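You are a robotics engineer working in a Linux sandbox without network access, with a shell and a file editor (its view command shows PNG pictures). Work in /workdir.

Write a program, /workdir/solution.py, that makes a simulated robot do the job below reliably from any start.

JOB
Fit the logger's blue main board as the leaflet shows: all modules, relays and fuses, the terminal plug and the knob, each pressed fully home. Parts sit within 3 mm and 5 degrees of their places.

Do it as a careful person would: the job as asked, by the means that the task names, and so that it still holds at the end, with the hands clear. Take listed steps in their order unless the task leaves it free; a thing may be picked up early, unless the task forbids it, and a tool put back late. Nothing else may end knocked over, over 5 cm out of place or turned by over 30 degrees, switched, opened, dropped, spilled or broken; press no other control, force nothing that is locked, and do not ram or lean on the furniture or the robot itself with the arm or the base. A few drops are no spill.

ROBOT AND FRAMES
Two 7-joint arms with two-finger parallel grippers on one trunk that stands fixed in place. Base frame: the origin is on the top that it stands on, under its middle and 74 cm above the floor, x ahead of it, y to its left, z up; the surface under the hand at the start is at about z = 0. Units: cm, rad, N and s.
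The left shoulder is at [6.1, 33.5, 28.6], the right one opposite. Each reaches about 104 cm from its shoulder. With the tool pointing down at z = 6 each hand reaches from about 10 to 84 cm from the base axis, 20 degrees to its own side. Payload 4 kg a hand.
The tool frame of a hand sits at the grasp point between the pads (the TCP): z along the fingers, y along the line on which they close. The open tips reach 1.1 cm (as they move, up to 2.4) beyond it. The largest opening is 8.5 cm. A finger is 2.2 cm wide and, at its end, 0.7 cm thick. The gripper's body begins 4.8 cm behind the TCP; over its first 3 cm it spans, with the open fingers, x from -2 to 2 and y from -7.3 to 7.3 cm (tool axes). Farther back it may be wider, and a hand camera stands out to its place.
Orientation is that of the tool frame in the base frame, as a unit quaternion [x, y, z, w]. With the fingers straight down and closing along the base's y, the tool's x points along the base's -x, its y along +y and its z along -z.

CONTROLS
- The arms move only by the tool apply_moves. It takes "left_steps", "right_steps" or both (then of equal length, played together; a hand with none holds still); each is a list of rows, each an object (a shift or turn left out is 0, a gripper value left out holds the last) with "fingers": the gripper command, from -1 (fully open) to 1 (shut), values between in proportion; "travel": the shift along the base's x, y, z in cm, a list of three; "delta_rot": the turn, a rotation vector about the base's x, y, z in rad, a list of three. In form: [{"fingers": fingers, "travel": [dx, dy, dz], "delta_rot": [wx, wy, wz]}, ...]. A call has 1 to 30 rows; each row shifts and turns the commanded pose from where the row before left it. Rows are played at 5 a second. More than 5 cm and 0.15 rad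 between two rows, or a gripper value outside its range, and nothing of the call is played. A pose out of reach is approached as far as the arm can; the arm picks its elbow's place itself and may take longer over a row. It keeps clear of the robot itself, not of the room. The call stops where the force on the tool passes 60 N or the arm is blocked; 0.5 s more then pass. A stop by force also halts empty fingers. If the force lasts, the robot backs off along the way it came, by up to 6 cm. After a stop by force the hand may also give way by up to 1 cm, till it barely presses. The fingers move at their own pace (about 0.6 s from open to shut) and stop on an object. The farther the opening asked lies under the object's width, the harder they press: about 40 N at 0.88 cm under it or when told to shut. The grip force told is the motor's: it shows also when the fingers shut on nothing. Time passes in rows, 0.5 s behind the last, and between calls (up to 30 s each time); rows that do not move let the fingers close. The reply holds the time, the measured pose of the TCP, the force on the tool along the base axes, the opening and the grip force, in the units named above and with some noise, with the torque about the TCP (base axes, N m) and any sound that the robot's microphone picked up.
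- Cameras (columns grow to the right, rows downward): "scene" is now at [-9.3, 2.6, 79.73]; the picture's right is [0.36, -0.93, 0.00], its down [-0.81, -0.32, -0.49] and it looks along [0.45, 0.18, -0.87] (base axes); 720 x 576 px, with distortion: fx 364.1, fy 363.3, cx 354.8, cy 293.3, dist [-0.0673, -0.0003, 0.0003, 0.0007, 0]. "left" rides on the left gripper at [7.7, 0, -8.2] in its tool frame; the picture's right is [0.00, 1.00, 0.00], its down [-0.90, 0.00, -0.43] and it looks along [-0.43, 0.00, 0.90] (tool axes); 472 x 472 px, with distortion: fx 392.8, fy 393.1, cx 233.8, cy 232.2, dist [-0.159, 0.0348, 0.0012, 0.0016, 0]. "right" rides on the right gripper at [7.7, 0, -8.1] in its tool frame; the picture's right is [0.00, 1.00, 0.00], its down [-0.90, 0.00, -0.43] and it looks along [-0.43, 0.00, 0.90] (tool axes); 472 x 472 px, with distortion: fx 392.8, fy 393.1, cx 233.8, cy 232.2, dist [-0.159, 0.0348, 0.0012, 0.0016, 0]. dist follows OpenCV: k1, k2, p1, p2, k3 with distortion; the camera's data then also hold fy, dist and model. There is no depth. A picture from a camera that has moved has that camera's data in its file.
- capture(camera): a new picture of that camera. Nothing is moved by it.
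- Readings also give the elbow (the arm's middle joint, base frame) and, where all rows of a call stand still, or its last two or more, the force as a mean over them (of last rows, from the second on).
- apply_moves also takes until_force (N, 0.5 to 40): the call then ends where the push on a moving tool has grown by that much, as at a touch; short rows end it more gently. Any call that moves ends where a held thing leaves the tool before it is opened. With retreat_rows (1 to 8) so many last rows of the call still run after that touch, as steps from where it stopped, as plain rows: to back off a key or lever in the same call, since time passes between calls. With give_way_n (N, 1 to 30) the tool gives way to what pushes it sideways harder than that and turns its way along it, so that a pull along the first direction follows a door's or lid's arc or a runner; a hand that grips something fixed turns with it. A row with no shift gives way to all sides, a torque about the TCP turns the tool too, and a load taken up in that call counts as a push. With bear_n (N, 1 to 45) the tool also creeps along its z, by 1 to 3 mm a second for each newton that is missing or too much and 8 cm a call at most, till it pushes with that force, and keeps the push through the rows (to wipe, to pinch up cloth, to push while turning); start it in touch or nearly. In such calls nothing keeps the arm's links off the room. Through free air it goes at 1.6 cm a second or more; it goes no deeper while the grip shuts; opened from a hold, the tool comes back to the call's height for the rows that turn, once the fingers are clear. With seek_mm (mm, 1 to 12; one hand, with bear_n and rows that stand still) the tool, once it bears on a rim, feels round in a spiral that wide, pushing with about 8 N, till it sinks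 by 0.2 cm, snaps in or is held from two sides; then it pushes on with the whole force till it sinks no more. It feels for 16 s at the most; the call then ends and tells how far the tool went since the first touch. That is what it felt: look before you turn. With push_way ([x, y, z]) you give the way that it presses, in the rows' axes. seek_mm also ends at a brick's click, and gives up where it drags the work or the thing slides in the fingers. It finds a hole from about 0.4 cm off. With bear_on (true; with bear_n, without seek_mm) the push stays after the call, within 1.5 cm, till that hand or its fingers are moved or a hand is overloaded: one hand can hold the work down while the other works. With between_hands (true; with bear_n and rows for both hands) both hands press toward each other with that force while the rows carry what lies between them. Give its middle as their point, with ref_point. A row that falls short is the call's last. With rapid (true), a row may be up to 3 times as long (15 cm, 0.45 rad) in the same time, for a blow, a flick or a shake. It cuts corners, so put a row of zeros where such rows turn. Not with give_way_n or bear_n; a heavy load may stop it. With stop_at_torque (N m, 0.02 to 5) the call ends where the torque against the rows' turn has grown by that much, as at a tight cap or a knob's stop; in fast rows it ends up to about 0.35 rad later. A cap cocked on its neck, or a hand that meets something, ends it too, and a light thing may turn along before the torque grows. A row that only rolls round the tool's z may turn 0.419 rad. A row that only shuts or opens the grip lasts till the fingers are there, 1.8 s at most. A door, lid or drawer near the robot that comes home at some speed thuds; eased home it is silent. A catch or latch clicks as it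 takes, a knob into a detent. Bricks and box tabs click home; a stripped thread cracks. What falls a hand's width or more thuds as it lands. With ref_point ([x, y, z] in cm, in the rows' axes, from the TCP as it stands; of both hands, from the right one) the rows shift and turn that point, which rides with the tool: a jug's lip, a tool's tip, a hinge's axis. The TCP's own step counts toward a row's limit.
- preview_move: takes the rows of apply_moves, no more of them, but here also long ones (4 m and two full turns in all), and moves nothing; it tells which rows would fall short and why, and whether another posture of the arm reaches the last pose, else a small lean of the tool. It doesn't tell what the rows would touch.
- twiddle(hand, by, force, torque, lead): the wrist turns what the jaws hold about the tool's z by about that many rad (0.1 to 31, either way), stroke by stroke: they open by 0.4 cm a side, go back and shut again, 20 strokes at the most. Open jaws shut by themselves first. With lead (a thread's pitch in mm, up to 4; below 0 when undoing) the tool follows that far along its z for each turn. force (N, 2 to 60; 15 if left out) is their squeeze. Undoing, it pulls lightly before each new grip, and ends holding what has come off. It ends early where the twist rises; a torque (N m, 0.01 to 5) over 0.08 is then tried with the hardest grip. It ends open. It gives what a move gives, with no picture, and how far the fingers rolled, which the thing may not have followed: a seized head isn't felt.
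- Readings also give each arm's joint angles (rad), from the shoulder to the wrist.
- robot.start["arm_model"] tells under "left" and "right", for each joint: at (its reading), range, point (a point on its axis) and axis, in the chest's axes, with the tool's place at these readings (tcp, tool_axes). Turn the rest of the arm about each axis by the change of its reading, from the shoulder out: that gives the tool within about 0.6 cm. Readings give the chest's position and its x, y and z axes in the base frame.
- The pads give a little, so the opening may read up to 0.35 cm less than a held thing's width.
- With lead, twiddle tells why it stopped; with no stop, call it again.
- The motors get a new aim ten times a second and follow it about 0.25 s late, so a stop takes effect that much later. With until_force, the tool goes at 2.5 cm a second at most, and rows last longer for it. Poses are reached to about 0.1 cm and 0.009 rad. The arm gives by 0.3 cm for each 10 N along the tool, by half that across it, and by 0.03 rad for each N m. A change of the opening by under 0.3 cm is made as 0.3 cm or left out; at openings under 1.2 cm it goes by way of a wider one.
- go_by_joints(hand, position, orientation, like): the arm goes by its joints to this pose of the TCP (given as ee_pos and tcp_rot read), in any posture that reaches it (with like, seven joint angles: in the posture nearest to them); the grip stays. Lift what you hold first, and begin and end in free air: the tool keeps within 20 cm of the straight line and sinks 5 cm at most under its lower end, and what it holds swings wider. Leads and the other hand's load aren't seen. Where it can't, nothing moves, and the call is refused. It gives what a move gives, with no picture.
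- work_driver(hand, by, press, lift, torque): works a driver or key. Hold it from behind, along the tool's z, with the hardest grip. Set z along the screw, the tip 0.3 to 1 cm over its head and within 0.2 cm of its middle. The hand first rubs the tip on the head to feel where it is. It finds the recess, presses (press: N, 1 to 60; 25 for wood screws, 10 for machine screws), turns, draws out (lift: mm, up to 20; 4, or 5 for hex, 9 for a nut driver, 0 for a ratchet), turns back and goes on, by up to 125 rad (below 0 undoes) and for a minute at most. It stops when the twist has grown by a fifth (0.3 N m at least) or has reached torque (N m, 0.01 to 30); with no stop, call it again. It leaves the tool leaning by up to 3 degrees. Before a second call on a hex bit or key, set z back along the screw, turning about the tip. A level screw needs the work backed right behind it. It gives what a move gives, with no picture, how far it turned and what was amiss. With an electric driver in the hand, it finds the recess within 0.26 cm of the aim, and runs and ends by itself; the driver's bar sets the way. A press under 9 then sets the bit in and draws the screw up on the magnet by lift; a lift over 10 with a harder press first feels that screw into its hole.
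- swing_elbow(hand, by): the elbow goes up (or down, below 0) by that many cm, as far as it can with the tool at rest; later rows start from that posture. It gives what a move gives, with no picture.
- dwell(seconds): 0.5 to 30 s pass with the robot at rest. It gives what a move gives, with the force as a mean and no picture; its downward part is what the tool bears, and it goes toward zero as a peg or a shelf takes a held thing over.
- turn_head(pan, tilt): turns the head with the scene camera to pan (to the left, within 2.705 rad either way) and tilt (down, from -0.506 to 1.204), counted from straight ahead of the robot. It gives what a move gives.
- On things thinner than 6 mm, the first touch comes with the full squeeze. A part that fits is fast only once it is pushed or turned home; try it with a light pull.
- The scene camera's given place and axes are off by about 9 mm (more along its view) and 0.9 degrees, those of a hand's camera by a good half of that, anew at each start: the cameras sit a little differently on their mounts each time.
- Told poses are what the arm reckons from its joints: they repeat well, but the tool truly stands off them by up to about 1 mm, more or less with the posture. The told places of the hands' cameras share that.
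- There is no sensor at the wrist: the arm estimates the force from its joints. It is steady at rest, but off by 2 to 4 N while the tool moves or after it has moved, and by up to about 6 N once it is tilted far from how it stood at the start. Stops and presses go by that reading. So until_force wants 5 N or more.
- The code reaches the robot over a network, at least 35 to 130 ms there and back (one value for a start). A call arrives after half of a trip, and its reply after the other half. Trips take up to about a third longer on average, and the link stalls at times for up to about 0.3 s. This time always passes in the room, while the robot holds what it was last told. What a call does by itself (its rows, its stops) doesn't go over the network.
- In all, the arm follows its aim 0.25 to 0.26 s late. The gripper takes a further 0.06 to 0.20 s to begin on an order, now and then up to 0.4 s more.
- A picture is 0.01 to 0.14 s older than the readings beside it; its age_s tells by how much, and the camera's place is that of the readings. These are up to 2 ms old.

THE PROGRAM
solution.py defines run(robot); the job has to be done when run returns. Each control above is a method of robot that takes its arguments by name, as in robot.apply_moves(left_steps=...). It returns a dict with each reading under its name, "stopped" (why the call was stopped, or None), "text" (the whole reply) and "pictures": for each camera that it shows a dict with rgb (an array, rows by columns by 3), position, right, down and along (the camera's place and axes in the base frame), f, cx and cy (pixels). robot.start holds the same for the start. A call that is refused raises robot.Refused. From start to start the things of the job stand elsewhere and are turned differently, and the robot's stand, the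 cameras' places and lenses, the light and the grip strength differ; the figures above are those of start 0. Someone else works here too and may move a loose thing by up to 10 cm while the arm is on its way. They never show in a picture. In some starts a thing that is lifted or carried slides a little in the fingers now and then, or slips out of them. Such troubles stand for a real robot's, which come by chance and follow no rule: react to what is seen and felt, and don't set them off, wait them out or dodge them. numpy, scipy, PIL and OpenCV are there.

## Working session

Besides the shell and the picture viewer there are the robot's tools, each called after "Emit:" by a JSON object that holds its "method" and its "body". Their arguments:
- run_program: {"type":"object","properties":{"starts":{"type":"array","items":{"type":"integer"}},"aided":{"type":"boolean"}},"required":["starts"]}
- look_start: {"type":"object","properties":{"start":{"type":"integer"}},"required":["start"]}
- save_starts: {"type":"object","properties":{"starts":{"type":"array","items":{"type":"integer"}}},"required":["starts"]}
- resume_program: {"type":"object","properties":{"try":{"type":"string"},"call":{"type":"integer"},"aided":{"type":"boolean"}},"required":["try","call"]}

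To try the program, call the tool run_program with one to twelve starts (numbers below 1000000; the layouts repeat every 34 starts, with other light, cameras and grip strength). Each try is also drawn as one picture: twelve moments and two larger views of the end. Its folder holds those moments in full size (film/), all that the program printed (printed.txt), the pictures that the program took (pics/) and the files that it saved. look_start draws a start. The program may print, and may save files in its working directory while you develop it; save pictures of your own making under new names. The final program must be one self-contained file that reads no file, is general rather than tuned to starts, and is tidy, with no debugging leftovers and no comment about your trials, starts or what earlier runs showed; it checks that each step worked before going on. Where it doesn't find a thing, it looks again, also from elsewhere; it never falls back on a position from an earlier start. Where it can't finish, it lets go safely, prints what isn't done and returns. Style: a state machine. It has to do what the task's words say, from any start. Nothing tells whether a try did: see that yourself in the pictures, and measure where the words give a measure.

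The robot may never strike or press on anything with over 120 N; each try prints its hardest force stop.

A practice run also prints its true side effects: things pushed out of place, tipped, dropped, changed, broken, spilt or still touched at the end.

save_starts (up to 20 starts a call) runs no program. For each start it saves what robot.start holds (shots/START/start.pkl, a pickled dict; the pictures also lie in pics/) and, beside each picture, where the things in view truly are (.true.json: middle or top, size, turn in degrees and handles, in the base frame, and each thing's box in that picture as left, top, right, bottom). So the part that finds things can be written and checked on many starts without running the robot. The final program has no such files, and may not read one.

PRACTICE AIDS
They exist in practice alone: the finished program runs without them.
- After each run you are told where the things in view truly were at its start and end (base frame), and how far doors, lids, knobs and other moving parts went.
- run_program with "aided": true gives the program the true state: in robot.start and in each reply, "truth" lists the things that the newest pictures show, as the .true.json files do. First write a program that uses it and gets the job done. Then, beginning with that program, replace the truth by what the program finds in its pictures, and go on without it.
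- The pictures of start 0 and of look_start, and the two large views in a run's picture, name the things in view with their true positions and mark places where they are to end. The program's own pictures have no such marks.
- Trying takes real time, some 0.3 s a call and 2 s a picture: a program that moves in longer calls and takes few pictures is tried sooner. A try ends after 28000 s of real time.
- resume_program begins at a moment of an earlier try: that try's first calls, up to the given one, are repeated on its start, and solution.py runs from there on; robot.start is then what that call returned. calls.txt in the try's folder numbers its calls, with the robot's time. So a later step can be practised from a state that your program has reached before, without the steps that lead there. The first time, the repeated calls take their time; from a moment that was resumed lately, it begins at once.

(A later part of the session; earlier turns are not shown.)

```bash
cd /workdir && cat src/30_vision.py src/35_search.py
```

```text
# ---------------------------------------------------------------------------- pictures and edge fitting

class Picture:
    """A picture with its camera; blind (boxes) and limbs (balls) hide what lies behind them."""

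    def __init__(self, data, mount=np.eye(4), gain=None, blind=Boxes(), limbs=()):
        axes = Rotation.from_matrix(np.array([data["right"], data["down"], data["along"]]).T).as_matrix()
        self.told = pose(axes, data["position"])
        self.pose = self.told @ mount
        self.focal = np.array([data["f"], data.get("fy", data["f"])])
        self.centre = np.array([data["cx"], data["cy"]])
        self.lens = np.array(data.get("dist", np.zeros(5)), float)
        self.blind, self.limbs = blind, limbs
        rgb = np.asarray(data["rgb"], np.float32)
        self.size = np.array(rgb.shape[1::-1])
        self.gain = self.balance(rgb, gain)
        self.rgb = rgb * self.gain
        self.smooth = cv2.GaussianBlur(self.rgb, (0, 0), 0.6)

    @staticmethod
    def balance(rgb, before):
        """Gains that give the mat its standard colour."""
        small = cv2.resize(rgb, None, fx=0.25, fy=0.25, interpolation=cv2.INTER_AREA).reshape(-1, 3) + 1
        green_red, green_blue = small[:, 1] / small[:, 0], small[:, 1] / small[:, 2]
        mat = (green_red > 1.15) & (green_red < 2.0) & (green_blue > 1.1) & (green_blue < 2.0) & (small[:, 1] > 35)
        if before is not None and mat.mean() < 0.12:
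            return before
        return PALETTE[0] / np.median(small[mat] if mat.any() else small, axis=0)

    def behind(self, *boxes):
        """The same picture with more of it hidden."""
        other = copy.copy(self)
        other.blind = Boxes.join([self.blind, *boxes])
        return other

    @property
    def eye(self):
        return self.pose[:3, 3]

    def project(self, points):
        local = (points - self.eye) @ self.pose[:3, :3]
        x, y = np.moveaxis(local[..., :2] / np.maximum(local[..., 2:], 0.5), -1, 0).clip(-1.5, 1.5)
        k1, k2, p1, p2, k3 = self.lens
        r = x * x + y * y
        radial = 1 + r * (k1 + r * (k2 + r * k3))
        bent = np.stack([x * radial + 2 * p1 * x * y + p2 * (r + 2 * x * x),
                         y * radial + 2 * p2 * x * y + p1 * (r + 2 * y * y)], -1)
        return np.where(local[..., 2:] > 0.5, bent * self.focal + self.centre, -1e3)

    def rays(self, pixels):
        bent = ((np.reshape(pixels, (-1, 1, 2)) - self.centre) / self.focal).astype(np.float64)
        if not len(bent):
            return np.empty((0, 3))
        flat = cv2.undistortPointsIter(bent, np.eye(3), self.lens, None, None, (cv2.TERM_CRITERIA_COUNT, 12, 0))
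        return np.c_[flat[:, 0], np.ones(len(flat))] @ self.pose[:3, :3].T

    def on_plane(self, pixels, height=0.0):
        rays = self.rays(pixels)
        return self.eye + rays * ((height - self.eye[2]) / np.minimum(rays[:, 2:], -1e-3))

    def inside(self, pixels, border=0):
        return ((pixels >= border) & (pixels <= self.size - 1 - border)).all(-1)

    def scale(self, point):
        """Pixels per cm at a point."""
        return self.focal[0] / np.linalg.norm(point - self.eye)

    def shows(self, points, border=4):
        points = np.reshape(points, (-1, 3))
        hidden = self.blind.entry(self.eye, points - self.eye).min(1, initial=np.inf) < 1
        return self.inside(self.project(points), border) & ~hidden

    def sample(self, pixels, image=None):
        """Values at a two-dimensional array of pixel places."""
        return cv2.remap(self.smooth if image is None else image, pixels.astype(np.float32), None,
                         cv2.INTER_CUBIC, borderMode=cv2.BORDER_REPLICATE)


def first_hits(boxes, eye, rays):
    """The box that each ray meets first (-1 for none) and the normal of the face there."""
    entry = boxes.entry(eye, rays)
    index = entry.argmin(1)
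    depth = entry[np.arange(len(rays)), index]
    hit = np.isfinite(depth)
    spot = eye + rays * np.where(hit, depth, 0)[:, None] - boxes.middle[index]
    local = np.einsum("ni,nij->nj", spot, boxes.axes[index])
    face = (np.abs(local) - boxes.half[index]).argmax(1)
    rows = np.arange(len(rays))
    normal = boxes.axes[index, :, face] * np.sign(local[rows, face])[:, None]
    return np.where(hit, index, -1), normal


def shaded(model, index, normal, backdrop):
    """The colours of a model's faces under light from above; index -1 stands for the backdrop."""
    paints = np.r_[model.paints, PAINTS.index(backdrop or "mat")]
    return PALETTE[paints[index]] * np.where(index < 0, 1, 0.5 + 0.5 * normal[:, 2].clip(-0.3, 1))[:, None]


@dataclass
class Edges:
    """Edge points of a model, and how far across each the picture shows its edge."""
    points: np.ndarray
    slope: np.ndarray
    offset: np.ndarray
    weight: np.ndarray
    index: np.ndarray


def measure_edges(picture, model, place, reach, backdrop="mat"):
    """Looks for the model's visible edges within reach (pixels) of where its place puts them."""
    points = carry(place, model.points)
    boxes = model.boxes.moved(place)
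    index = np.nonzero(picture.shows(points, reach + 3))[0]
    index = index[boxes.grown(-0.003).entry(picture.eye, points[index] - picture.eye).min(1) > 1]
    points = points[index]
    pixels = picture.project(points)
    jacobian = (picture.project(points[:, None] + 0.01 * np.eye(3)) - pixels[:, None]) / 0.01
    along = np.einsum("ni,nij->nj", model.ways[index] @ place[:3, :3].T, jacobian)
    keep = np.linalg.norm(along, axis=1) > 0.3 * picture.scale(carry(place, model.middle))
    along = unit(along)
    across = along[:, ::-1] * (1, -1)

    (box_a, normal_a), (box_b, normal_b) = (first_hits(boxes, picture.eye, picture.rays(pixels + side * across))
                                            for side in (-1.0, 1.0))
    expected = shaded(model, box_b, normal_b, backdrop) - shaded(model, box_a, normal_a, backdrop)
    outline = (box_a < 0) != (box_b < 0)
    contrast = np.linalg.norm(expected, axis=1) > 30
    keep &= contrast | outline | ((box_a >= 0) & ((normal_a * normal_b).sum(1) < 0.6))
    if not keep.any():
        return Edges(np.empty((0, 3)), np.empty((0, 3)), *np.empty((3, 0)))
    known = (contrast & ~(outline & (backdrop is None)))[keep]
    pixels, along, across, expected = pixels[keep], along[keep], across[keep], unit(expected[keep])

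    steps = np.arange(-reach - 1, reach + 1.01, 0.5)
    line = pixels[:, None] + steps[:, None] * across[:, None]
    profile = sum(picture.sample(line + shift * along[:, None]) for shift in (-1.0, 0.0, 1.0)) / 3
    change = profile[:, 2:] - profile[:, :-2]
    size = np.linalg.norm(change, axis=2)
    agreement = np.einsum("nsc,nc->ns", change, expected) / np.maximum(size, 1e-3)
    liking = np.where(known[:, None], np.clip(0.45 + agreement, 0.05, 1), 0.8)
    merit = np.minimum(size, 12 + 0.15 * size) * liking * np.exp(-(steps[1:-1] / reach) ** 2)
    peaks = (size[:, 1:-1] >= size[:, :-2]) & (size[:, 1:-1] > size[:, 2:])
    best = np.where(peaks, merit[:, 1:-1], 0).argmax(1) + 1
    rows = np.arange(len(best))
    before, top, after = (size[rows, best + k] for k in (-1, 0, 1))
    offset = steps[best + 1] + 0.25 * (after - before) / np.maximum(2 * top - before - after, 1e-3)
    weight = peaks[rows, best - 1] * np.clip((top - 2.5) / 8, 0, 1) * liking[rows, best]
    weight *= np.where(contrast[keep] | outline[keep], 1, 0.4)
    slope = np.einsum("nij,nj->ni", jacobian[keep], across)
    return Edges(points[keep], slope, np.where(weight > 0, offset, 0), weight, index[keep])


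@dataclass
class Fit:
    """A fitted pose; support is the share of the looked-for edge points that lie on an edge."""
    place: np.ndarray
    information: np.ndarray
    support: float
    count: int


def looseness(frame, shifts, turns):
    """The information matrix of a pose known to within these shifts and turns along a frame's axes."""
    axes = np.kron(np.eye(2), frame[:3, :3])
    return axes @ np.diag(np.r_[shifts, turns] ** -2.0) @ axes.T


def fit_pose(pictures, model, place, prior, reaches=(5, 3, 2, 2), backdrop="mat", anchor=None):
    """Moves a model onto its edges in the pictures; prior ties it to the anchor (else to where it began)."""
    anchor = place if anchor is None else anchor
    for reach in reaches:
        middle = carry(place, model.middle)
        found = [measure_edges(picture, model, place, reach, backdrop) for picture in pictures]
        points, slope, offset, weight = (np.concatenate([getattr(edges, name) for edges in found])
                                         for name in ("points", "slope", "offset", "weight"))
        rows = np.c_[slope, np.cross(points - middle, slope)]
        strayed, step = difference(place, anchor, middle), np.zeros(6)
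        for width in reach * np.array([1.0, 0.6, 0.35, 0.25, 0.25]):
            trust = weight / (1 + ((offset - rows @ step) / width) ** 2) ** 2
            information = rows.T @ (rows * trust[:, None])
            step = np.linalg.solve(information + prior, rows.T @ (offset * trust) - prior @ strayed)
        place = nudge(step, middle) @ place
    on_edge = (np.abs(offset - rows @ step) < 0.8) & (weight > 0.1)
    return Fit(place, information, on_edge.sum() / max(len(on_edge), 1), int(on_edge.sum()))


def calibrate(pictures, fits, board, board_prior):
    """The mount of a camera and the pose of the board that agree best with its fits in the pictures."""
    mount, anchor = np.eye(4), board
    mount_prior = looseness(np.eye(4), (0.8, 0.8, 1.5), (0.015, 0.015, 0.015))
    arm_noise = np.diag(np.r_[0.05, 0.05, 0.05, 0.002, 0.002, 0.002] ** 2)
    middle = carry(board, BOARD.middle)
    for _ in range(3):
        normal = np.block([[mount_prior, np.zeros((6, 6))], [np.zeros((6, 6)), board_prior]])
        pull = normal @ np.r_[difference(np.eye(4), mount), difference(anchor, board, middle)]
        for picture, fit in zip(pictures, fits):
            camera = picture.told @ mount
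            rows = np.c_[np.kron(np.eye(2), camera[:3, :3]), -np.eye(6)]
            rows[:3, 3:6] = np.cross(camera[:3, :3].T, middle - camera[:3, 3]).T
            weight = np.linalg.inv(np.linalg.inv(fit.information + np.eye(6)) + arm_noise)
            normal += rows.T @ weight @ rows
            pull += rows.T @ weight @ difference(board, camera @ inverse(picture.pose) @ fit.place, middle)
        step = np.linalg.solve(normal, pull)
        mount, board = mount @ nudge(step[:6]), nudge(step[6:], middle) @ board
    return mount, board
# ---------------------------------------------------------------------------- finding things by colour and shape

CODE_LOW, CODE_STEP, CODE_SHAPE = np.array([-1.7, -1.9, 2.0]), np.array([0.045, 0.045, 0.125]), (84, 80, 32)
TELLING = 3.0
BOX_RIM = np.array([p for p in itertools.product((-1, -0.5, 0, 0.5, 1), repeat=3) if np.sum(np.abs(p) == 1) >= 2])


def colour_codes(rgb):
    """Cells of a table over two hues and the brightness."""
    red, green, blue = np.moveaxis(np.maximum(rgb, 0) + 8, -1, 0)
    place = np.log(np.stack([red / green, blue / green, (red + green + blue) / 3], -1))
    cells = np.rint((place - CODE_LOW) / CODE_STEP).astype(int)
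    return np.ravel_multi_index(tuple(np.moveaxis(cells, -1, 0)), CODE_SHAPE, mode="clip")


@lru_cache(None)
def misfit_table(paint):
    """How badly each colour suits a paint that may lie in shade, catch light from the mat or shine."""
    if PAINTS[paint] == "mat":
        looks = [(0.5, 1.5, [0], [0], 0.0), (0.25, 2.0, [0, 6], [0, 0.5], 0.7), (0.04, 0.25, [0], [0, 0.5, 1], 2.0)]
    else:
        brightest = 2.3 if PAINTS[paint] == "steel" else 1.35
        looks = [(0.3, brightest, [0, 5, 10], [0, 0.5], 0.0), (0.1, 2.3, [0, 10, 20, 35], [0, 0.5, 1], 1.5)]
    table = np.full(CODE_SHAPE, 6.0, np.float32)
    for darkest, brightest, hazes, tints, rarity in looks:
        free = np.ones(CODE_SHAPE, bool)
        shades = np.geomspace(darkest, brightest, 60)[:, None] * PALETTE[paint]
        for haze, tint in itertools.product(hazes, tints):
            free.flat[colour_codes(shades * (1 - tint * np.array([0.16, 0, 0.18])) + haze)] = False
        table = np.minimum(table, 0.5 * distance_transform_edt(free, 0.5) ** 2 + rarity)
    return table.astype(np.float32).ravel()


def paint_boxes(image, picture, boxes, values):
    """Draws boxes in their order."""
    rims = boxes.middle[:, None] + (BOX_RIM * boxes.half[:, None]) @ boxes.axes.transpose(0, 2, 1)
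    for pixels, value in zip(picture.project(rims), np.broadcast_to(values, len(boxes))):
        pixels = pixels[pixels[:, 0] > -999]
        if len(pixels) > 2:
            cv2.fillConvexPoly(image, cv2.convexHull(np.rint(pixels * 8).astype(np.int32)), int(value), shift=3)


def paint_balls(image, picture, balls, value):
    for ball in balls:
        way = ball[:3] - picture.eye
        if np.linalg.norm(way) > 1.05 * ball[3] and unit(way) @ picture.pose[:3, 2] > 0.2:
            ring = np.array([level(angle) for angle in np.arange(12) * np.pi / 6]) @ lifting(unit(way))
            pixels = picture.project(ball[:3] + ring * ball[3] * 1.1)
            cv2.fillConvexPoly(image, cv2.convexHull(np.rint(pixels[pixels[:, 0] > -999]).astype(np.int32)), value)


def lookup(picture, image, points):
    """An image's values where points show in the picture, and 0 for points outside it."""
    pixels = np.rint(picture.project(points)).astype(int)
    column, row = np.moveaxis(np.clip(pixels, 0, picture.size - 1), -1, 0)
    return image[row, column] * picture.inside(pixels)


def widened(mask, pixels):
    return cv2.dilate(mask.astype(np.uint8), np.ones((2 * int(pixels) + 1,) * 2, np.uint8)) > 0


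class Evidence:
    """Pixel by pixel, how much better a paint explains a picture than the mat and the known things do."""

    def __init__(self, picture, seen, known=()):
        self.picture, self.seen, self.codes, self.maps = picture, seen, colour_codes(picture.smooth), {}
        labels = np.zeros(seen.shape, np.uint8)
        if known:
            boxes = Boxes.join(thing.kind.model.boxes.moved(thing.place) for thing in known)
            paints = np.concatenate([thing.kind.model.paints for thing in known])
            order = np.argsort(boxes.corners()[:, :, 2].max(1), kind="stable")
            paint_boxes(labels, picture, boxes[order], paints[order])
        self.backdrop = np.full(seen.shape, 6.0, np.float32)
        for paint in np.unique(labels):
            there = widened(labels == paint, 2 + 0.15 * picture.scale(picture.on_plane(picture.centre)[0]))
            self.backdrop[there] = np.minimum(self.backdrop[there], misfit_table(paint)[self.codes[there]])
        self.strange = np.clip(self.backdrop - 2.5, 0, TELLING) * seen

    def of(self, paint):
        if paint not in self.maps:
            self.maps[paint] = np.clip(self.backdrop - misfit_table(paint)[self.codes], -TELLING, TELLING) * self.seen
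        return self.maps[paint]

    def of_any(self, paints):
        return np.max([self.of(paint) for paint in paints], axis=0).clip(0)

    def seeds(self, kind, height, count):
        """Where the colours of a kind gather: points at a height."""
        picture = self.picture
        blur = 0.3 * kind.model.radius * picture.scale(picture.on_plane(picture.centre, height)[0])
        heat = cv2.GaussianBlur(self.of_any(kind.telling), (0, 0), max(blur, 1.0))
        for _ in range(count):
            _, top, _, pixel = cv2.minMaxLoc(heat)
            if top < 0.5:
                return
            cv2.circle(heat, pixel, int(3.5 * blur) + 2, 0, -1)
            yield picture.on_plane(np.array(pixel, float), height)[0]

    def judge(self, kind, place):
        """The evidence that a thing at this place explains (cm2), and how well it fills its outline and no more."""
        model, picture = kind.model, self.picture
        middle = carry(place, model.middle)
        scale = picture.scale(middle)
        reach = 1.3 * (model.radius + 0.7) * scale
        step = max(1, int(reach / 45))
        steps = np.arange(-reach, reach, step)
        pixels = np.rint(picture.project(middle) + np.stack(np.meshgrid(steps, steps), -1)).astype(int)
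        entry = model.boxes.moved(place).entry(picture.eye, picture.rays(pixels))
        inside = np.isfinite(entry.min(1)).reshape(pixels.shape[:2])
        paints = model.paints[entry.argmin(1)].reshape(inside.shape)
        at = tuple(np.moveaxis(np.clip(pixels, 0, picture.size - 1)[..., ::-1], -1, 0))
        seen = picture.inside(pixels) & self.seen[at]
        if not (inside & seen).any():
            return Verdict(0.0, -1.0, 0.0)
        gain = sum(self.of(paint)[at][inside & seen & (paints == paint)].sum() for paint in np.unique(model.paints))
        ring = widened(inside, 0.6 * scale / step + 2) & ~widened(inside, 0.15 * scale / step + 1)
        spill = np.where(seen, self.strange[at], 0.5)[ring].mean()
        return Verdict(gain * (step / scale) ** 2, (gain / (inside & seen).sum() - 2 * spill) / TELLING,
                       seen[inside].mean())


@dataclass
class Verdict:
    gain: float
    quality: float
    in_view: float


class Patch:
    """The evidence round a point on a coarse grid, against which a model is tried in many rotations."""

    def __init__(self, evidence, model, point, cells, slack):
        self.picture, self.model, self.point = evidence.picture, model, point
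        self.step = max(1.0, model.radius * self.picture.scale(point) / cells)
        self.centre, self.paints = self.picture.project(point), np.unique(model.paints)
        self.rays = self.picture.rays(self.grid(int(1.25 * cells)))
        self.shifts = self.grid(slack).reshape(-1, 2)
        area, side = self.grid(int(1.25 * cells) + slack).astype(np.float32), 2 * int(1.25 * cells) + 1
        maps = np.stack([cv2.remap(cv2.blur(evidence.of(paint), (int(self.step / 2) * 2 + 1,) * 2), area, None,
                                   cv2.INTER_LINEAR) for paint in self.paints], -1)
        self.windows = np.lib.stride_tricks.sliding_window_view(maps, (side, side), (0, 1)).reshape(len(self.shifts), -1)

    def grid(self, count):
        steps = np.arange(-count, count + 1) * self.step
        return self.centre + np.stack(np.meshgrid(steps, steps), -1)

    def match(self, rotations):
        """For each rotation the best score and the ray on which the model's middle then lies."""
        stencils = []
        for rotation in rotations:
            entry = self.model.boxes.moved(self.model.placed(rotation, self.point)).entry(self.picture.eye, self.rays)
            paints = np.where(np.isfinite(entry.min(1)), self.model.paints[entry.argmin(1)], -1)
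            stencils.append((paints == self.paints[:, None]).ravel())
        scores = np.array(stencils, np.float32) @ self.windows.T * (self.step / self.picture.scale(self.point)) ** 2
        return scores.max(1), unit(self.picture.rays(self.shifts[scores.argmax(1)]))


def crossing(eyes, rays):
    """The point nearest to several lines of sight."""
    across = np.eye(3) - rays[:, :, None] * rays[:, None]
    return np.linalg.solve(across.sum(0), np.einsum("nij,nj->i", across, eyes))


def guesses(views, model, ups, point, count):
    """Likely poses near a point: lying on the table if there is one view, anywhere if there are more."""
    eyes = np.array([view.picture.eye for view in views])

    def best(patches, rotations):
        scores, rays = zip(*(patch.match(rotations) for patch in patches))
        scores, rays = np.sum(scores, 0), np.array(rays)
        for index in np.argsort(-scores):
            if len(views) > 1:
                yield model.placed(rotations[index], crossing(eyes, rays[:, index]))
            else:
                height, ray = carry(model.laid(rotations[index], 0, 0), model.middle)[2], rays[0, index]
                yield model.laid(rotations[index], *(eyes[0] + ray * (height - eyes[0, 2]) / ray[2])[:2])

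    rotations = [turn(EZ * yaw) @ lifting(up) for up in ups for yaw in np.arange(20) * np.pi / 10]
    chosen = []
    for place in best([Patch(view, model, point, 11, 9) for view in views], rotations):
        if all(np.trace(place[:3, :3] @ other[:3, :3].T) < 2.7 for other in chosen):
            chosen.append(place)
        if len(chosen) == count:
            break
    axes = np.eye(3) if len(views) > 1 else [EZ]
    for place in chosen:
        for angle in (0.13, 0.08, 0.04) if len(views) > 1 else (0.11, 0.04):
            patches = [Patch(view, model, carry(place, model.middle), 18, 4) for view in views]
            place = next(best(patches, [turn(np.dot(signs, axes) * angle) @ place[:3, :3]
                                        for signs in itertools.product((0, -1, 1), repeat=len(axes))]))
        yield place


ON_TABLE = looseness(np.eye(4), (0.5, 0.5, 0.01), (0.001, 0.001, 0.2))
ANYWHERE = looseness(np.eye(4), (0.4, 0.4, 0.4), (0.2, 0.2, 0.2))
ALL_SIDES = np.array([level(2.4 * k) * np.sqrt(1 - z * z) + z * EZ for k, z in enumerate(np.linspace(-0.98, 0.98, 50))])


@dataclass
class Sighting:
    kind: Kind
    fit: Fit
    gain: float
    quality: float

    @property
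    def place(self):
        return self.fit.place

    @property
    def merit(self):
        return self.gain * (0.5 + self.fit.support)

    @property
    def score(self):
        """How well colours and edges agree with the model, up to 1."""
        return min((self.quality + self.fit.support) / 2, self.quality + 0.25)


def examine(views, kind, place, prior, reach=0.25, backdrop="mat"):
    """Fits a kind of thing near a place and judges the outcome."""
    pictures = [view.picture for view in views]
    widest = max(3.0, reach * pictures[0].scale(place[:3, 3]))
    fit = fit_pose(pictures, kind.model, place, prior, (widest, 0.6 * widest + 0.8, 2.5, 2), backdrop)
    verdicts = [view.judge(kind, fit.place) for view in views]
    whole = max(verdict.in_view for verdict in verdicts) > 0.6
    quality = np.average([verdict.quality for verdict in verdicts], weights=[v.in_view + 1e-6 for v in verdicts])
    return Sighting(kind, fit, sum(verdict.gain for verdict in verdicts), quality if whole else -1.0)


def search(views, kind, point, prior, reach=0.25):
    """The best sighting of a kind near a point, resting on the table (one view) or in any pose (more views)."""
    ups, count = (kind.sides, 4) if len(views) == 1 else ([*kind.sides, *ALL_SIDES], 6)
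    found = [examine(views, kind, place, prior, reach) for place in guesses(views, kind.model, ups, point, count)]
    return max(found, key=lambda seen: seen.merit)


def differing(model, places, eye, cells=48):
    """Points round a model, the area that each stands for, and the paints seen there for each of its places."""
    middle = carry(places[0], model.middle)
    steps = np.linspace(-model.radius, model.radius, cells)
    points = middle + np.stack(np.meshgrid(steps, steps, [0]), -1).reshape(-1, 3) @ lifting(unit(eye - middle))
    entries = [model.boxes.moved(place).entry(eye, points - eye) for place in places]
    paints = [np.where(np.isfinite(entry.min(1)), model.paints[entry.argmin(1)], -1) for entry in entries]
    return points, (steps[1] - steps[0]) ** 2, paints


def telling_apart(kind, place, eye):
    """How different a thing and its double look from a point."""
    _, area, (own, other) = differing(kind.model, (place, place @ kind.double), eye)
    return area * np.linalg.norm(PALETTE[own.clip(0)] - PALETTE[other.clip(0)], axis=1).clip(0, 120).sum() / 120


def preference(view, model, places):
    """How much better a view's colours suit the first of two places than the second, where they differ (cm2)."""
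    picture = view.picture
    points, area, paints = differing(model, places, picture.eye, 120)
    telling = (paints[0] != paints[1]) & lookup(picture, view.seen, points) & picture.shows(points)
    codes, backdrop = (lookup(picture, image, points[telling]) for image in (view.codes, view.backdrop))
    misfits = [np.array([misfit_table(paint)[code] if paint >= 0 else behind
                         for paint, code, behind in zip(shown[telling], codes, backdrop)]) for shown in paints]
    return area * np.clip(misfits[1] - misfits[0], -TELLING, TELLING).sum()
```

```bash
cd /workdir && cat src/40_arm.py src/45_room.py
```

```text
# ---------------------------------------------------------------------------- arms and routes

FULL_OPENING = 8.5
JOINT_MARGIN = 0.07
SWIVELS = np.linspace(-1.5, 1.5, 13)


def tip_reach(width):
    """How far the finger tips stand beyond the TCP at this opening."""
    return np.sqrt(5.715 ** 2 - (width / 2 - 0.6) ** 2) - 3.3


def finger_boxes(width, widest=None):
    """Pads and their backs in the tool frame; with widest, all that they sweep up to that opening."""
    inner, outer = width / 2, (widest or width) / 2
    tip, root = tip_reach(width), tip_reach(2 * outer) - 3.75
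    return Boxes.of([(-x, x, side * (inner + y0), side * (outer + y1), root, tip - short)
                     for x, y0, y1, short in ((1.1, 0, 0.65, 0), (0.75, 0.65, 1.25, 0.65))
                     for side in (-1, 1)])


def body_boxes(width):
    """The rest of the gripper with its cameras, in the tool frame."""
    half, root = width / 2, tip_reach(width) - 3.75
    knuckle = 6.2 + 0.17 * width
    return Boxes.of([(-1.45, 1.45, side * (half - 0.1), side * (half + 1.6), -5.0, root) for side in (-1, 1)]
                    + [(-1.4, 1.4, -half - 3.4, half + 3.4, -5.0, root - 0.6),
                       (-2.0, 2.0, -knuckle, knuckle, -9.6, -4.8),
                       (-3.8, 3.8, -3.8, 3.8, -17.0, -9.8),
                       (-5.7, -3.0, -1.6, 1.6, -12.2, -8.1),
                       (5.6, 10.0, -1.6, 1.6, -12.0, -8.0),
                       (3.0, 7.6, -4.7, 4.7, -17.2, -13.6)])


def hand_boxes(width, margin, finger_margin=None, widest=None):
    fingers = finger_boxes(width, widest).grown(margin if finger_margin is None else finger_margin)
    return Boxes.join([fingers, body_boxes(widest or width).grown(margin)])


def ball_chain(a, b, radius, count):
    return [(*(np.add(a, np.subtract(b, a) * k)), radius) for k in np.linspace(0, 1, count)]


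MAST = Boxes.join([drum("black", 0, 0, 10.2, 0, 4.2)[1],
                   Boxes.of([(-3.5, 3.5, -3.5, 3.5, 0, 9), (-11.4, 8.4, -2.9, 2.9, 7.6, 10.9)]),
                   Boxes.of([(-2.1, 2.1, -2.1, 2.1, z, z + 11) for z in range(0, 66, 11)])
                   .moved(pose(turn(EY * -0.253), (0, 0, 10)))])
HEAD = (-14, 0, 80, 9.0)

# Balls that cover an arm: (joint, next joint, share of the way between them, radius).
LIMBS = np.array([(1, 3, 0.0, 6.2)] + [(1, 3, k, 5.2) for k in np.linspace(0.14, 0.86, 6)]
                 + [(3, 5, 0.0, 6.4)] + [(3, 5, k, 4.6) for k in np.linspace(0.17, 0.83, 5)]
                 + [(5, 7, 0.0, 5.2), (5, 7, 0.16, 4.8), (5, 7, 0.3, 4.2), (5, 7, 0.42, 4.0)])
UPPER_ARM, WRIST = slice(0, 5), slice(12, None)


class Chain:
    """Kinematics of one arm; all methods work on many postures at once."""

    def __init__(self, model, chest):
        points = np.vstack([model["point"], model["tcp"]]) + chest
        axes, tool = np.array(model["axis"]), np.array(model["tool_axes"]).T
        for i, angle in enumerate(model["at"]):
            back = turn(-unit(axes[i]) * angle)
            points[i + 1:] = (points[i + 1:] - points[i]) @ back.T + points[i]
            axes[i + 1:], tool = axes[i + 1:] @ back.T, back @ tool
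        self.points, self.axes, self.tool = points, np.round(axes), np.round(tool)
        self.low, self.high = np.array(model["range"]).T
        self.shoulder = np.r_[points[0, :2], points[1, 2]]
        self.upper, self.fore, self.hand = np.diff(points[[1, 3, 5, 7], 2])
        self.column = np.array(ball_chain(self.shoulder * (1, 1, 0), self.shoulder - 7 * EZ, 4.9, 8))

    def forward(self, q):
        """Joint places (the last is the TCP), joint axes and tool poses."""
        q = np.atleast_2d(q)
        rotation = np.tile(np.eye(3), (len(q), 1, 1))
        places, axes = np.empty((len(q), 8, 3)), np.empty((len(q), 7, 3))
        places[:, 0] = self.points[0]
        for i, axis in enumerate(self.axes):
            k, angle = np.cross(np.eye(3), axis), q[:, i, None, None]
            axes[:, i] = rotation @ axis
            rotation = rotation @ (np.eye(3) + np.sin(angle) * k + (1 - np.cos(angle)) * (k @ k))
            places[:, i + 1] = places[:, i] + rotation @ (self.points[i + 1] - self.points[i])
        tools = np.tile(np.eye(4), (len(q), 1, 1))
        tools[:, :3, :3], tools[:, :3, 3] = rotation @ self.tool, places[:, 7]
        return places, axes, tools

    def tool_pose(self, q):
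        return self.forward(q)[2][0]

    def balls(self, places):
        a, b = places[:, LIMBS[:, 0].astype(int)], places[:, LIMBS[:, 1].astype(int)]
        return a + (b - a) * LIMBS[:, 2:3]

    def slack(self, q):
        return np.minimum(q - self.low, self.high - q).min(-1) - JOINT_MARGIN

    def refine(self, q, target, rounds=3):
        """Moves postures onto tool poses by the least change; tells which of them arrive."""
        q = np.array(q, float, ndmin=2)
        for left in range(rounds, -1, -1):
            places, axes, tools = self.forward(q)
            swing = turn_vector(target[..., :3, :3] @ tools[:, :3, :3].transpose(0, 2, 1))
            error = np.hstack([target[..., :3, 3] - places[:, 7], 30 * swing])
            if left:
                rows = np.concatenate([np.cross(axes, places[:, 7:] - places[:, :7]), 30 * axes], 2)
                square = rows.transpose(0, 2, 1) @ rows + np.eye(6)
                q += (rows @ np.linalg.solve(square, error[:, :, None]))[:, :, 0]
        return q, (np.linalg.norm(error, axis=1) < 0.1) & (self.slack(q) > 0)

    def postures(self, target):
        """Postures that put the tool at a pose, over elbow swivels and both kinds of shoulder and wrist."""
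        wrist = target[:3, 3] - target[:3, 2] * self.hand - self.shoulder
        span = np.linalg.norm(wrist)
        bend = np.arccos(np.clip((span ** 2 - self.upper ** 2 - self.fore ** 2)
                                 / (2 * self.upper * self.fore), -1, 1))
        if not 0.25 < bend < self.high[3] - JOINT_MARGIN:
            return np.empty((0, 7))
        line = wrist / span
        along = (self.upper ** 2 - self.fore ** 2 + span ** 2) / (2 * span)
        up = unit(EZ - line * line[2])
        circle = np.outer(np.cos(SWIVELS), up) + np.outer(np.sin(SWIVELS), np.cross(line, up))
        elbow = line * along + np.sqrt(self.upper ** 2 - along ** 2) * circle
        upper, fore = unit(elbow), unit(wrist - elbow)
        hinge = unit(np.cross(upper, fore))
        shoulder_turn = np.stack([np.cross(hinge, upper), hinge, upper], 2)
        wrist_turn = np.stack([np.cross(hinge, fore), hinge, fore], 1) @ target[:3, :3] @ self.tool.T

        def angles(m, sign):
            return np.c_[np.arctan2(sign * m[:, 1, 2], sign * m[:, 0, 2]),
                         sign * np.arccos(np.clip(m[:, 2, 2], -1, 1)),
                         np.arctan2(sign * m[:, 2, 1], -sign * m[:, 2, 0])]

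        q = np.vstack([np.c_[angles(shoulder_turn, a), np.full(len(SWIVELS), bend), angles(wrist_turn, b)]
                       for a in (1, -1) for b in (1, -1)]) * self.axes.sum(1)
        q, arrived = self.refine(q, target)
        return q[arrived]

    def strain(self, q):
        """How awkward postures are: low elbow, joints near their ends, twisted or straight wrist."""
        elbow = self.forward(q)[0][:, 3, 2]
        return ((self.shoulder[2] + self.upper - elbow) * 0.04 + 4 * np.maximum(0.2 - self.slack(q), 0)
                + 0.6 * np.maximum(np.abs(q[:, 4]) - 1.6, 0) + 4 * np.maximum(0.35 - np.abs(q[:, 5]), 0)
                + 2 * np.maximum(0.6 - q[:, 3], 0))


class Space:
    """What one arm has to keep clear of: boxes for the room, balls for the rest of the robot."""

    ARM_MARGIN, BODY_MARGIN = 1.2, 0.8

    def __init__(self, chain, boxes, balls):
        self.chain, self.boxes = chain, boxes
        self.balls = np.vstack([balls, HEAD])
        self.large = boxes[boxes.corners()[:, :, 2].max(1) > 6]

    def hand_gap(self, tools, shape, enough=1.0):
        """For each tool pose, how far boxes in the tool frame stay from everything (at most enough)."""
        tools = np.reshape(tools, (-1, 4, 4))
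        rotations, origins = tools[:, :3, :3], tools[:, :3, 3]
        gap = self.boxes.clearance(tools, shape, enough)
        balls = np.vstack([self.balls, self.chain.column])
        local = (balls[:, :3] - origins[:, None]) @ rotations
        which, ball = np.nonzero(np.linalg.norm(local + 8 * EZ, axis=2) < 16 + balls[:, 3])
        if len(which):
            np.minimum.at(gap, which, shape.distance(local[which, ball]).min(1) - balls[ball, 3] - self.BODY_MARGIN)
        return gap

    def arm_gap(self, q, shape):
        """For each posture, how far the links stay from everything, and the hand from its own arm."""
        places, _, tools = self.chain.forward(q)
        middles, radii = self.chain.balls(places), LIMBS[:, 3]
        moving = middles[:, 2:]
        room = np.minimum(self.large.distance(moving.reshape(-1, 3)).min(1, initial=np.inf).reshape(len(places), -1),
                          moving[:, :, 2] - 3)
        gaps = [room - radii[2:] - self.ARM_MARGIN]
        for mine, size, theirs, other in ((middles, radii, self.balls[None, :, :3], self.balls[:, 3]),
                                          (middles[:, WRIST], radii[WRIST], self.chain.column[None, :, :3], 4.9),
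                                          (middles[:, WRIST], radii[WRIST], middles[:, UPPER_ARM], radii[UPPER_ARM])):
            square = ((mine ** 2).sum(2)[:, :, None] + (theirs ** 2).sum(2)[:, None]
                      - 2 * mine @ theirs.transpose(0, 2, 1))
            gaps.append((np.sqrt(np.abs(square)) - other).min(2) - size - self.ARM_MARGIN)
        local = (middles[:, UPPER_ARM] - places[:, 7:]) @ tools[:, :3, :3]
        gaps.append(shape.distance(local.reshape(-1, 3)).min(1).reshape(len(places), -1)
                    - radii[UPPER_ARM] - self.BODY_MARGIN)
        return np.hstack(gaps).min(1)

    def gap(self, q, shape):
        """For each posture, the least gap of hand and links (at most 1)."""
        return np.minimum(self.arm_gap(q, shape) + 0.7, self.hand_gap(self.chain.forward(q)[2], shape))

    def postures(self, tools, shape):
        """Postures at the first tool pose from which the arm can pass on to the others, with their strain."""
        first = self.chain.postures(tools[0])
        q, cost = first, np.zeros(len(first))
        for index, tool in enumerate(tools):
            if not len(q):
                break
            good = np.ones(len(q), bool)
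            if index:
                after, good = self.chain.refine(q, tool)
                q, good = after, good & (np.abs(after - q).max(1) < 0.7)
            gap = self.arm_gap(q, shape)
            good &= gap > 0
            cost = np.maximum(cost, self.chain.strain(q) + 0.3 * np.maximum(3 - gap, 0))
            first, q, cost = first[good], q[good], cost[good]
        return first, cost


def between(a, b, step):
    count = int(np.ceil(np.abs(b - a).max() / step)) + 1
    return np.linspace(a, b, max(count, 2))


class Router:
    """Finds joint waypoints from one posture to another, with the TCP under a ceiling."""

    ROOM = 0.8

    def __init__(self, space, shape, start, goal, ceiling=np.inf):
        self.space, self.chain, self.shape, self.ceiling = space, space.chain, shape, ceiling
        self.ends = np.array([start, goal])
        self.wanting = np.maximum(self.ROOM + 0.1 - space.gap(self.ends, shape), 0)
        self.random = np.random.default_rng(0)

    def passable(self, q):
        """Postures need room all round, but near either end no more than that end has."""
        nearness = 1.3 - np.abs(q[:, None] - self.ends).max(2) / (0.2 + 0.1 * self.wanting)
        needed = self.ROOM - (self.wanting * nearness.clip(0, 1)).max(1)
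        return (self.space.gap(q, self.shape) > needed) & (self.chain.forward(q)[2][:, 2, 3] < self.ceiling)

    def clear(self, a, b):
        line = between(a, b, 0.03)[1:]
        return self.passable(line[len(line) // 2 % 6::6]).all() and self.passable(line).all() \
            if len(line) > 6 else self.passable(line).all()

    def route(self, patience=400):
        """The waypoints after the start, or None."""
        start, goal = self.ends
        path = [start, goal] if self.clear(start, goal) else self.arch(start, goal) or self.grow(start, goal, patience)
        return path and self.shorten(path)[1:]

    def arch(self, start, goal):
        """Lets the tool travel straight, rising on the way only as far as it has to."""
        line = between(start, goal, 0.2)
        line = np.linspace(start, goal, max(len(line), 7))
        share = np.linspace(0, 1, len(line))[:, None]
        tools = self.chain.forward(line)[2]
        straight = tools[0, :3, 3] + share * (tools[-1, :3, 3] - tools[0, :3, 3])
        for height in (0, 2, 5, 10, 20, 32):
            tools[:, :3, 3] = straight + height * EZ * np.minimum(4 * np.minimum(share, 1 - share), 1)
            q, arrived = self.chain.refine(line, tools, 6)
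            path = [start, *q[1:-1][arrived[1:-1]], goal]
            if self.passable(np.array(path[1:])).all() and all(self.clear(*leg) for leg in zip(path, path[1:])):
                return path
        return None

    def grow(self, start, goal, patience):
        """Two random trees that grow toward each other."""
        trees = [([start], [None]), ([goal], [None])]
        for round_ in range(patience):
            spread = 0.3 + 1.2 * round_ / patience
            aim = start + self.random.random(7) * (goal - start) + self.random.normal(0, spread, 7)
            aim = np.clip(aim, self.chain.low + 2 * JOINT_MARGIN, self.chain.high - 2 * JOINT_MARGIN)
            tip = self.extend(trees[round_ % 2], aim, 0.6)
            if tip is not None:
                other = self.extend(trees[1 - round_ % 2], tip, np.inf)
                if other is not None and np.allclose(tip, other):
                    return self.branch(trees[0])[::-1] + self.branch(trees[1])[1:]
        return None

    def extend(self, tree, aim, longest):
        nodes, parents = tree
        nearest = int(np.linalg.norm(np.array(nodes) - aim, axis=1).argmin())
        way = aim - nodes[nearest]
        line = between(nodes[nearest], nodes[nearest] + way * min(1, longest / max(np.abs(way).max(), 1e-9)), 0.04)[1:]
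        done = 0
        while done < len(line):
            good = np.logical_and.accumulate(self.passable(line[done:done + 16]))
            done += good.sum()
            if not good.all():
                break
        if done < min(3, len(line)):
            return None
        nodes.append(line[done - 1])
        parents.append(nearest)
        return nodes[-1]

    @staticmethod
    def branch(tree):
        nodes, parents = tree
        index, out = len(nodes) - 1, []
        while index is not None:
            out.append(nodes[index])
            index = parents[index]
        return out

    def shorten(self, path):
        out, at = [path[0]], 0
        while at < len(path) - 1:
            at = next((k for k in range(len(path) - 1, at + 1, -1) if self.clear(path[at], path[k])), at + 1)
            out.append(path[at])
        return out


def arm_balls(chain, q):
    """Balls that cover a whole arm with its hand."""
    places, _, tools = chain.forward(q)
    return np.vstack([np.c_[chain.balls(places)[0], LIMBS[:, 3]], chain.column,
                      [(*carry(tools[0], (2, 0, -10)), 10.5), (*carry(tools[0], (0, 0, -2)), 7.0)]])


def parked(space):
    """A posture high up and out of the other arm's way, or None."""
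    chain = space.chain
    q = np.array([(swing, lean, 0, bend, 0, 1.5, 0) for swing in np.linspace(-1.2, 1.2, 13)
                  for lean in (0.12, 0.3) for bend in (0.5, 0.8)])
    tools, shape = chain.forward(q)[2], hand_boxes(FULL_OPENING, 3.0)
    outward = (tools[:, 1, 3] - chain.shoulder[1]) * np.sign(chain.shoulder[1])
    cost = np.abs(outward - 25) + 30 * q[:, 1] - 5 * q[:, 3] + 10 * np.maximum(2 - space.arm_gap(q, shape), 0)
    good = space.gap(q, shape) > 0.7
    return q[good][cost[good].argmin()] if good.any() else None
# ---------------------------------------------------------------------------- the room, from the head camera

CELLS = np.stack(np.meshgrid(np.arange(-60.0, 131), np.arange(-115.0, 116), [0.0], indexing="ij"), -1)[:, :, 0]
LEAFLET_FACE = pose(turn(EX * 0.95), (0, -9.65, 0))
LEAFLET = Boxes.of([(-21, 21, 0, 33, -17, 0)]).moved(LEAFLET_FACE)


def mat_mask(picture):
    return misfit_table(PAINTS.index("mat"))[colour_codes(picture.smooth)] < 1.8


class Table:
    """The rectangle of the mat."""

    def __init__(self, pictures):
        self.pictures = pictures
        mat = np.any([lookup(picture, mat_mask(picture), CELLS) for picture in pictures], axis=0)
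        mat = cv2.morphologyEx(mat.astype(np.uint8), cv2.MORPH_OPEN, np.ones((3, 3), np.uint8))
        _, labels, stats, _ = cv2.connectedComponentsWithStats(mat)
        mat = (mat > 0) & (stats[labels, cv2.CC_STAT_AREA] > 120)
        (x, y), size, angle = cv2.minAreaRect(CELLS[mat][:, :2].astype(np.float32))
        self.place, self.half = flat_pose(x, y, np.radians(angle)), np.array(size) / 2 + 0.5

    def inset(self, points):
        """How far inside the table's edges points lie."""
        return (self.half - np.abs(carry(inverse(self.place), points)[..., :2])).min(-1)

    def mask(self, picture, border):
        """The pixels that show the table top."""
        steps = np.stack(np.meshgrid(*(np.arange(2, size, 4.0) for size in picture.size)), -1)
        inset = self.inset(picture.on_plane(steps)).reshape(steps.shape[:2])
        return cv2.resize(inset.clip(-20, 20), tuple(picture.size.tolist())) > border

    def walls(self, leaflet):
        """Each edge counts as a wall, but for the front; a coloured top beyond an edge puts its wall farther off."""
        spans = []
        for quarter in range(4):
            frame = self.place @ flat_pose(0, 0, quarter * np.pi / 2)
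            edge, length = np.roll(self.half, quarter)
            if leaflet is not None and frame[:3, 0] @ leaflet[:3, 1] < -0.7:
                continue
            beyond = carry(frame, [(edge + x, y * length, 0) for x in (10, 14, 18) for y in np.linspace(-0.9, 0.9, 20)])
            tinted = np.any([lookup(picture, np.ptp(picture.smooth, axis=2) > 0.35 * picture.smooth.max(2), beyond)
                             for picture in self.pictures], axis=0)
            edge += 20 * (tinted.mean() > 0.3)
            spans.append(Boxes.of([(edge - 0.5, edge + 50, -200, 200, 0, 200)]).moved(frame))
        return Boxes.join(spans)


def find_leaflet(picture, seen, table, board, before=None):
    """The pose, facing the board, in which the leaflet best covers what is not mat; else the pose before."""
    cover = np.where(mat_mask(picture), -1.0, 1.0).astype(np.float32) * seen
    across, up = np.linspace(-19.5, 19.5, 9), np.linspace(1.5, 31.5, 7)
    face = carry(LEAFLET_FACE, [(x, y, 0) for x in across for y in up])

    def scores(places, gap):
        blurred = cv2.GaussianBlur(cover, (0, 0), 2.5 * gap)
        inner, outer = (carry(LEAFLET_FACE, [(x, side, 0) for x in across]
                              + [(x * (21 - side), y, 0) for x in (-1, 1) for y in up]) for side in (gap, -gap))
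        points, signs = np.vstack([face, inner, outer]), np.repeat((1, 1.5, -1.5), (len(face), len(inner), len(outer)))
        placed = points @ turn(places[:, 2:] * EZ).transpose(0, 2, 1) + places[:, None] * (1, 1, 0)
        return lookup(picture, blurred, placed) @ signs

    if before is None:
        spots = CELLS[::4, ::4][table.inset(CELLS[::4, ::4]) > 6]
        spots = spots[lookup(picture, cover, spots + 13 * EZ) >= 0]
        facing = heading((spots - board[:3, 3]).T) - np.pi / 2
        places = np.vstack([np.c_[spots[:, :2], facing + yaw] for yaw in np.linspace(-1.2, 1.2, 13)])
    else:
        old = np.array([(*before[:2, 3], heading(before[:3, 0]))])
        places = old + list(itertools.product(np.arange(-12, 13, 3), np.arange(-12, 13, 3), (-0.2, 0, 0.2)))
    steps = np.array(list(itertools.product((0, -1, 1), repeat=3))) * (1, 1, 0.05)
    for size, keep in ((2.5, 12), (2.0, 8), (1.5, 6), (1.0, 4), (1.0, 2), (0.5, 1), (0.5, 1), (0.3, 1)):
        best = places[np.argsort(-scores(places, max(size, 0.6)))[:keep]]
        places = (best[:, None] + size * steps).reshape(-1, 3)
    needed = 30 if before is None else max(30, scores(old, 1.0)[0] + 20)
    return flat_pose(*best[0]) if scores(best, 1.0)[0] > needed else before
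```

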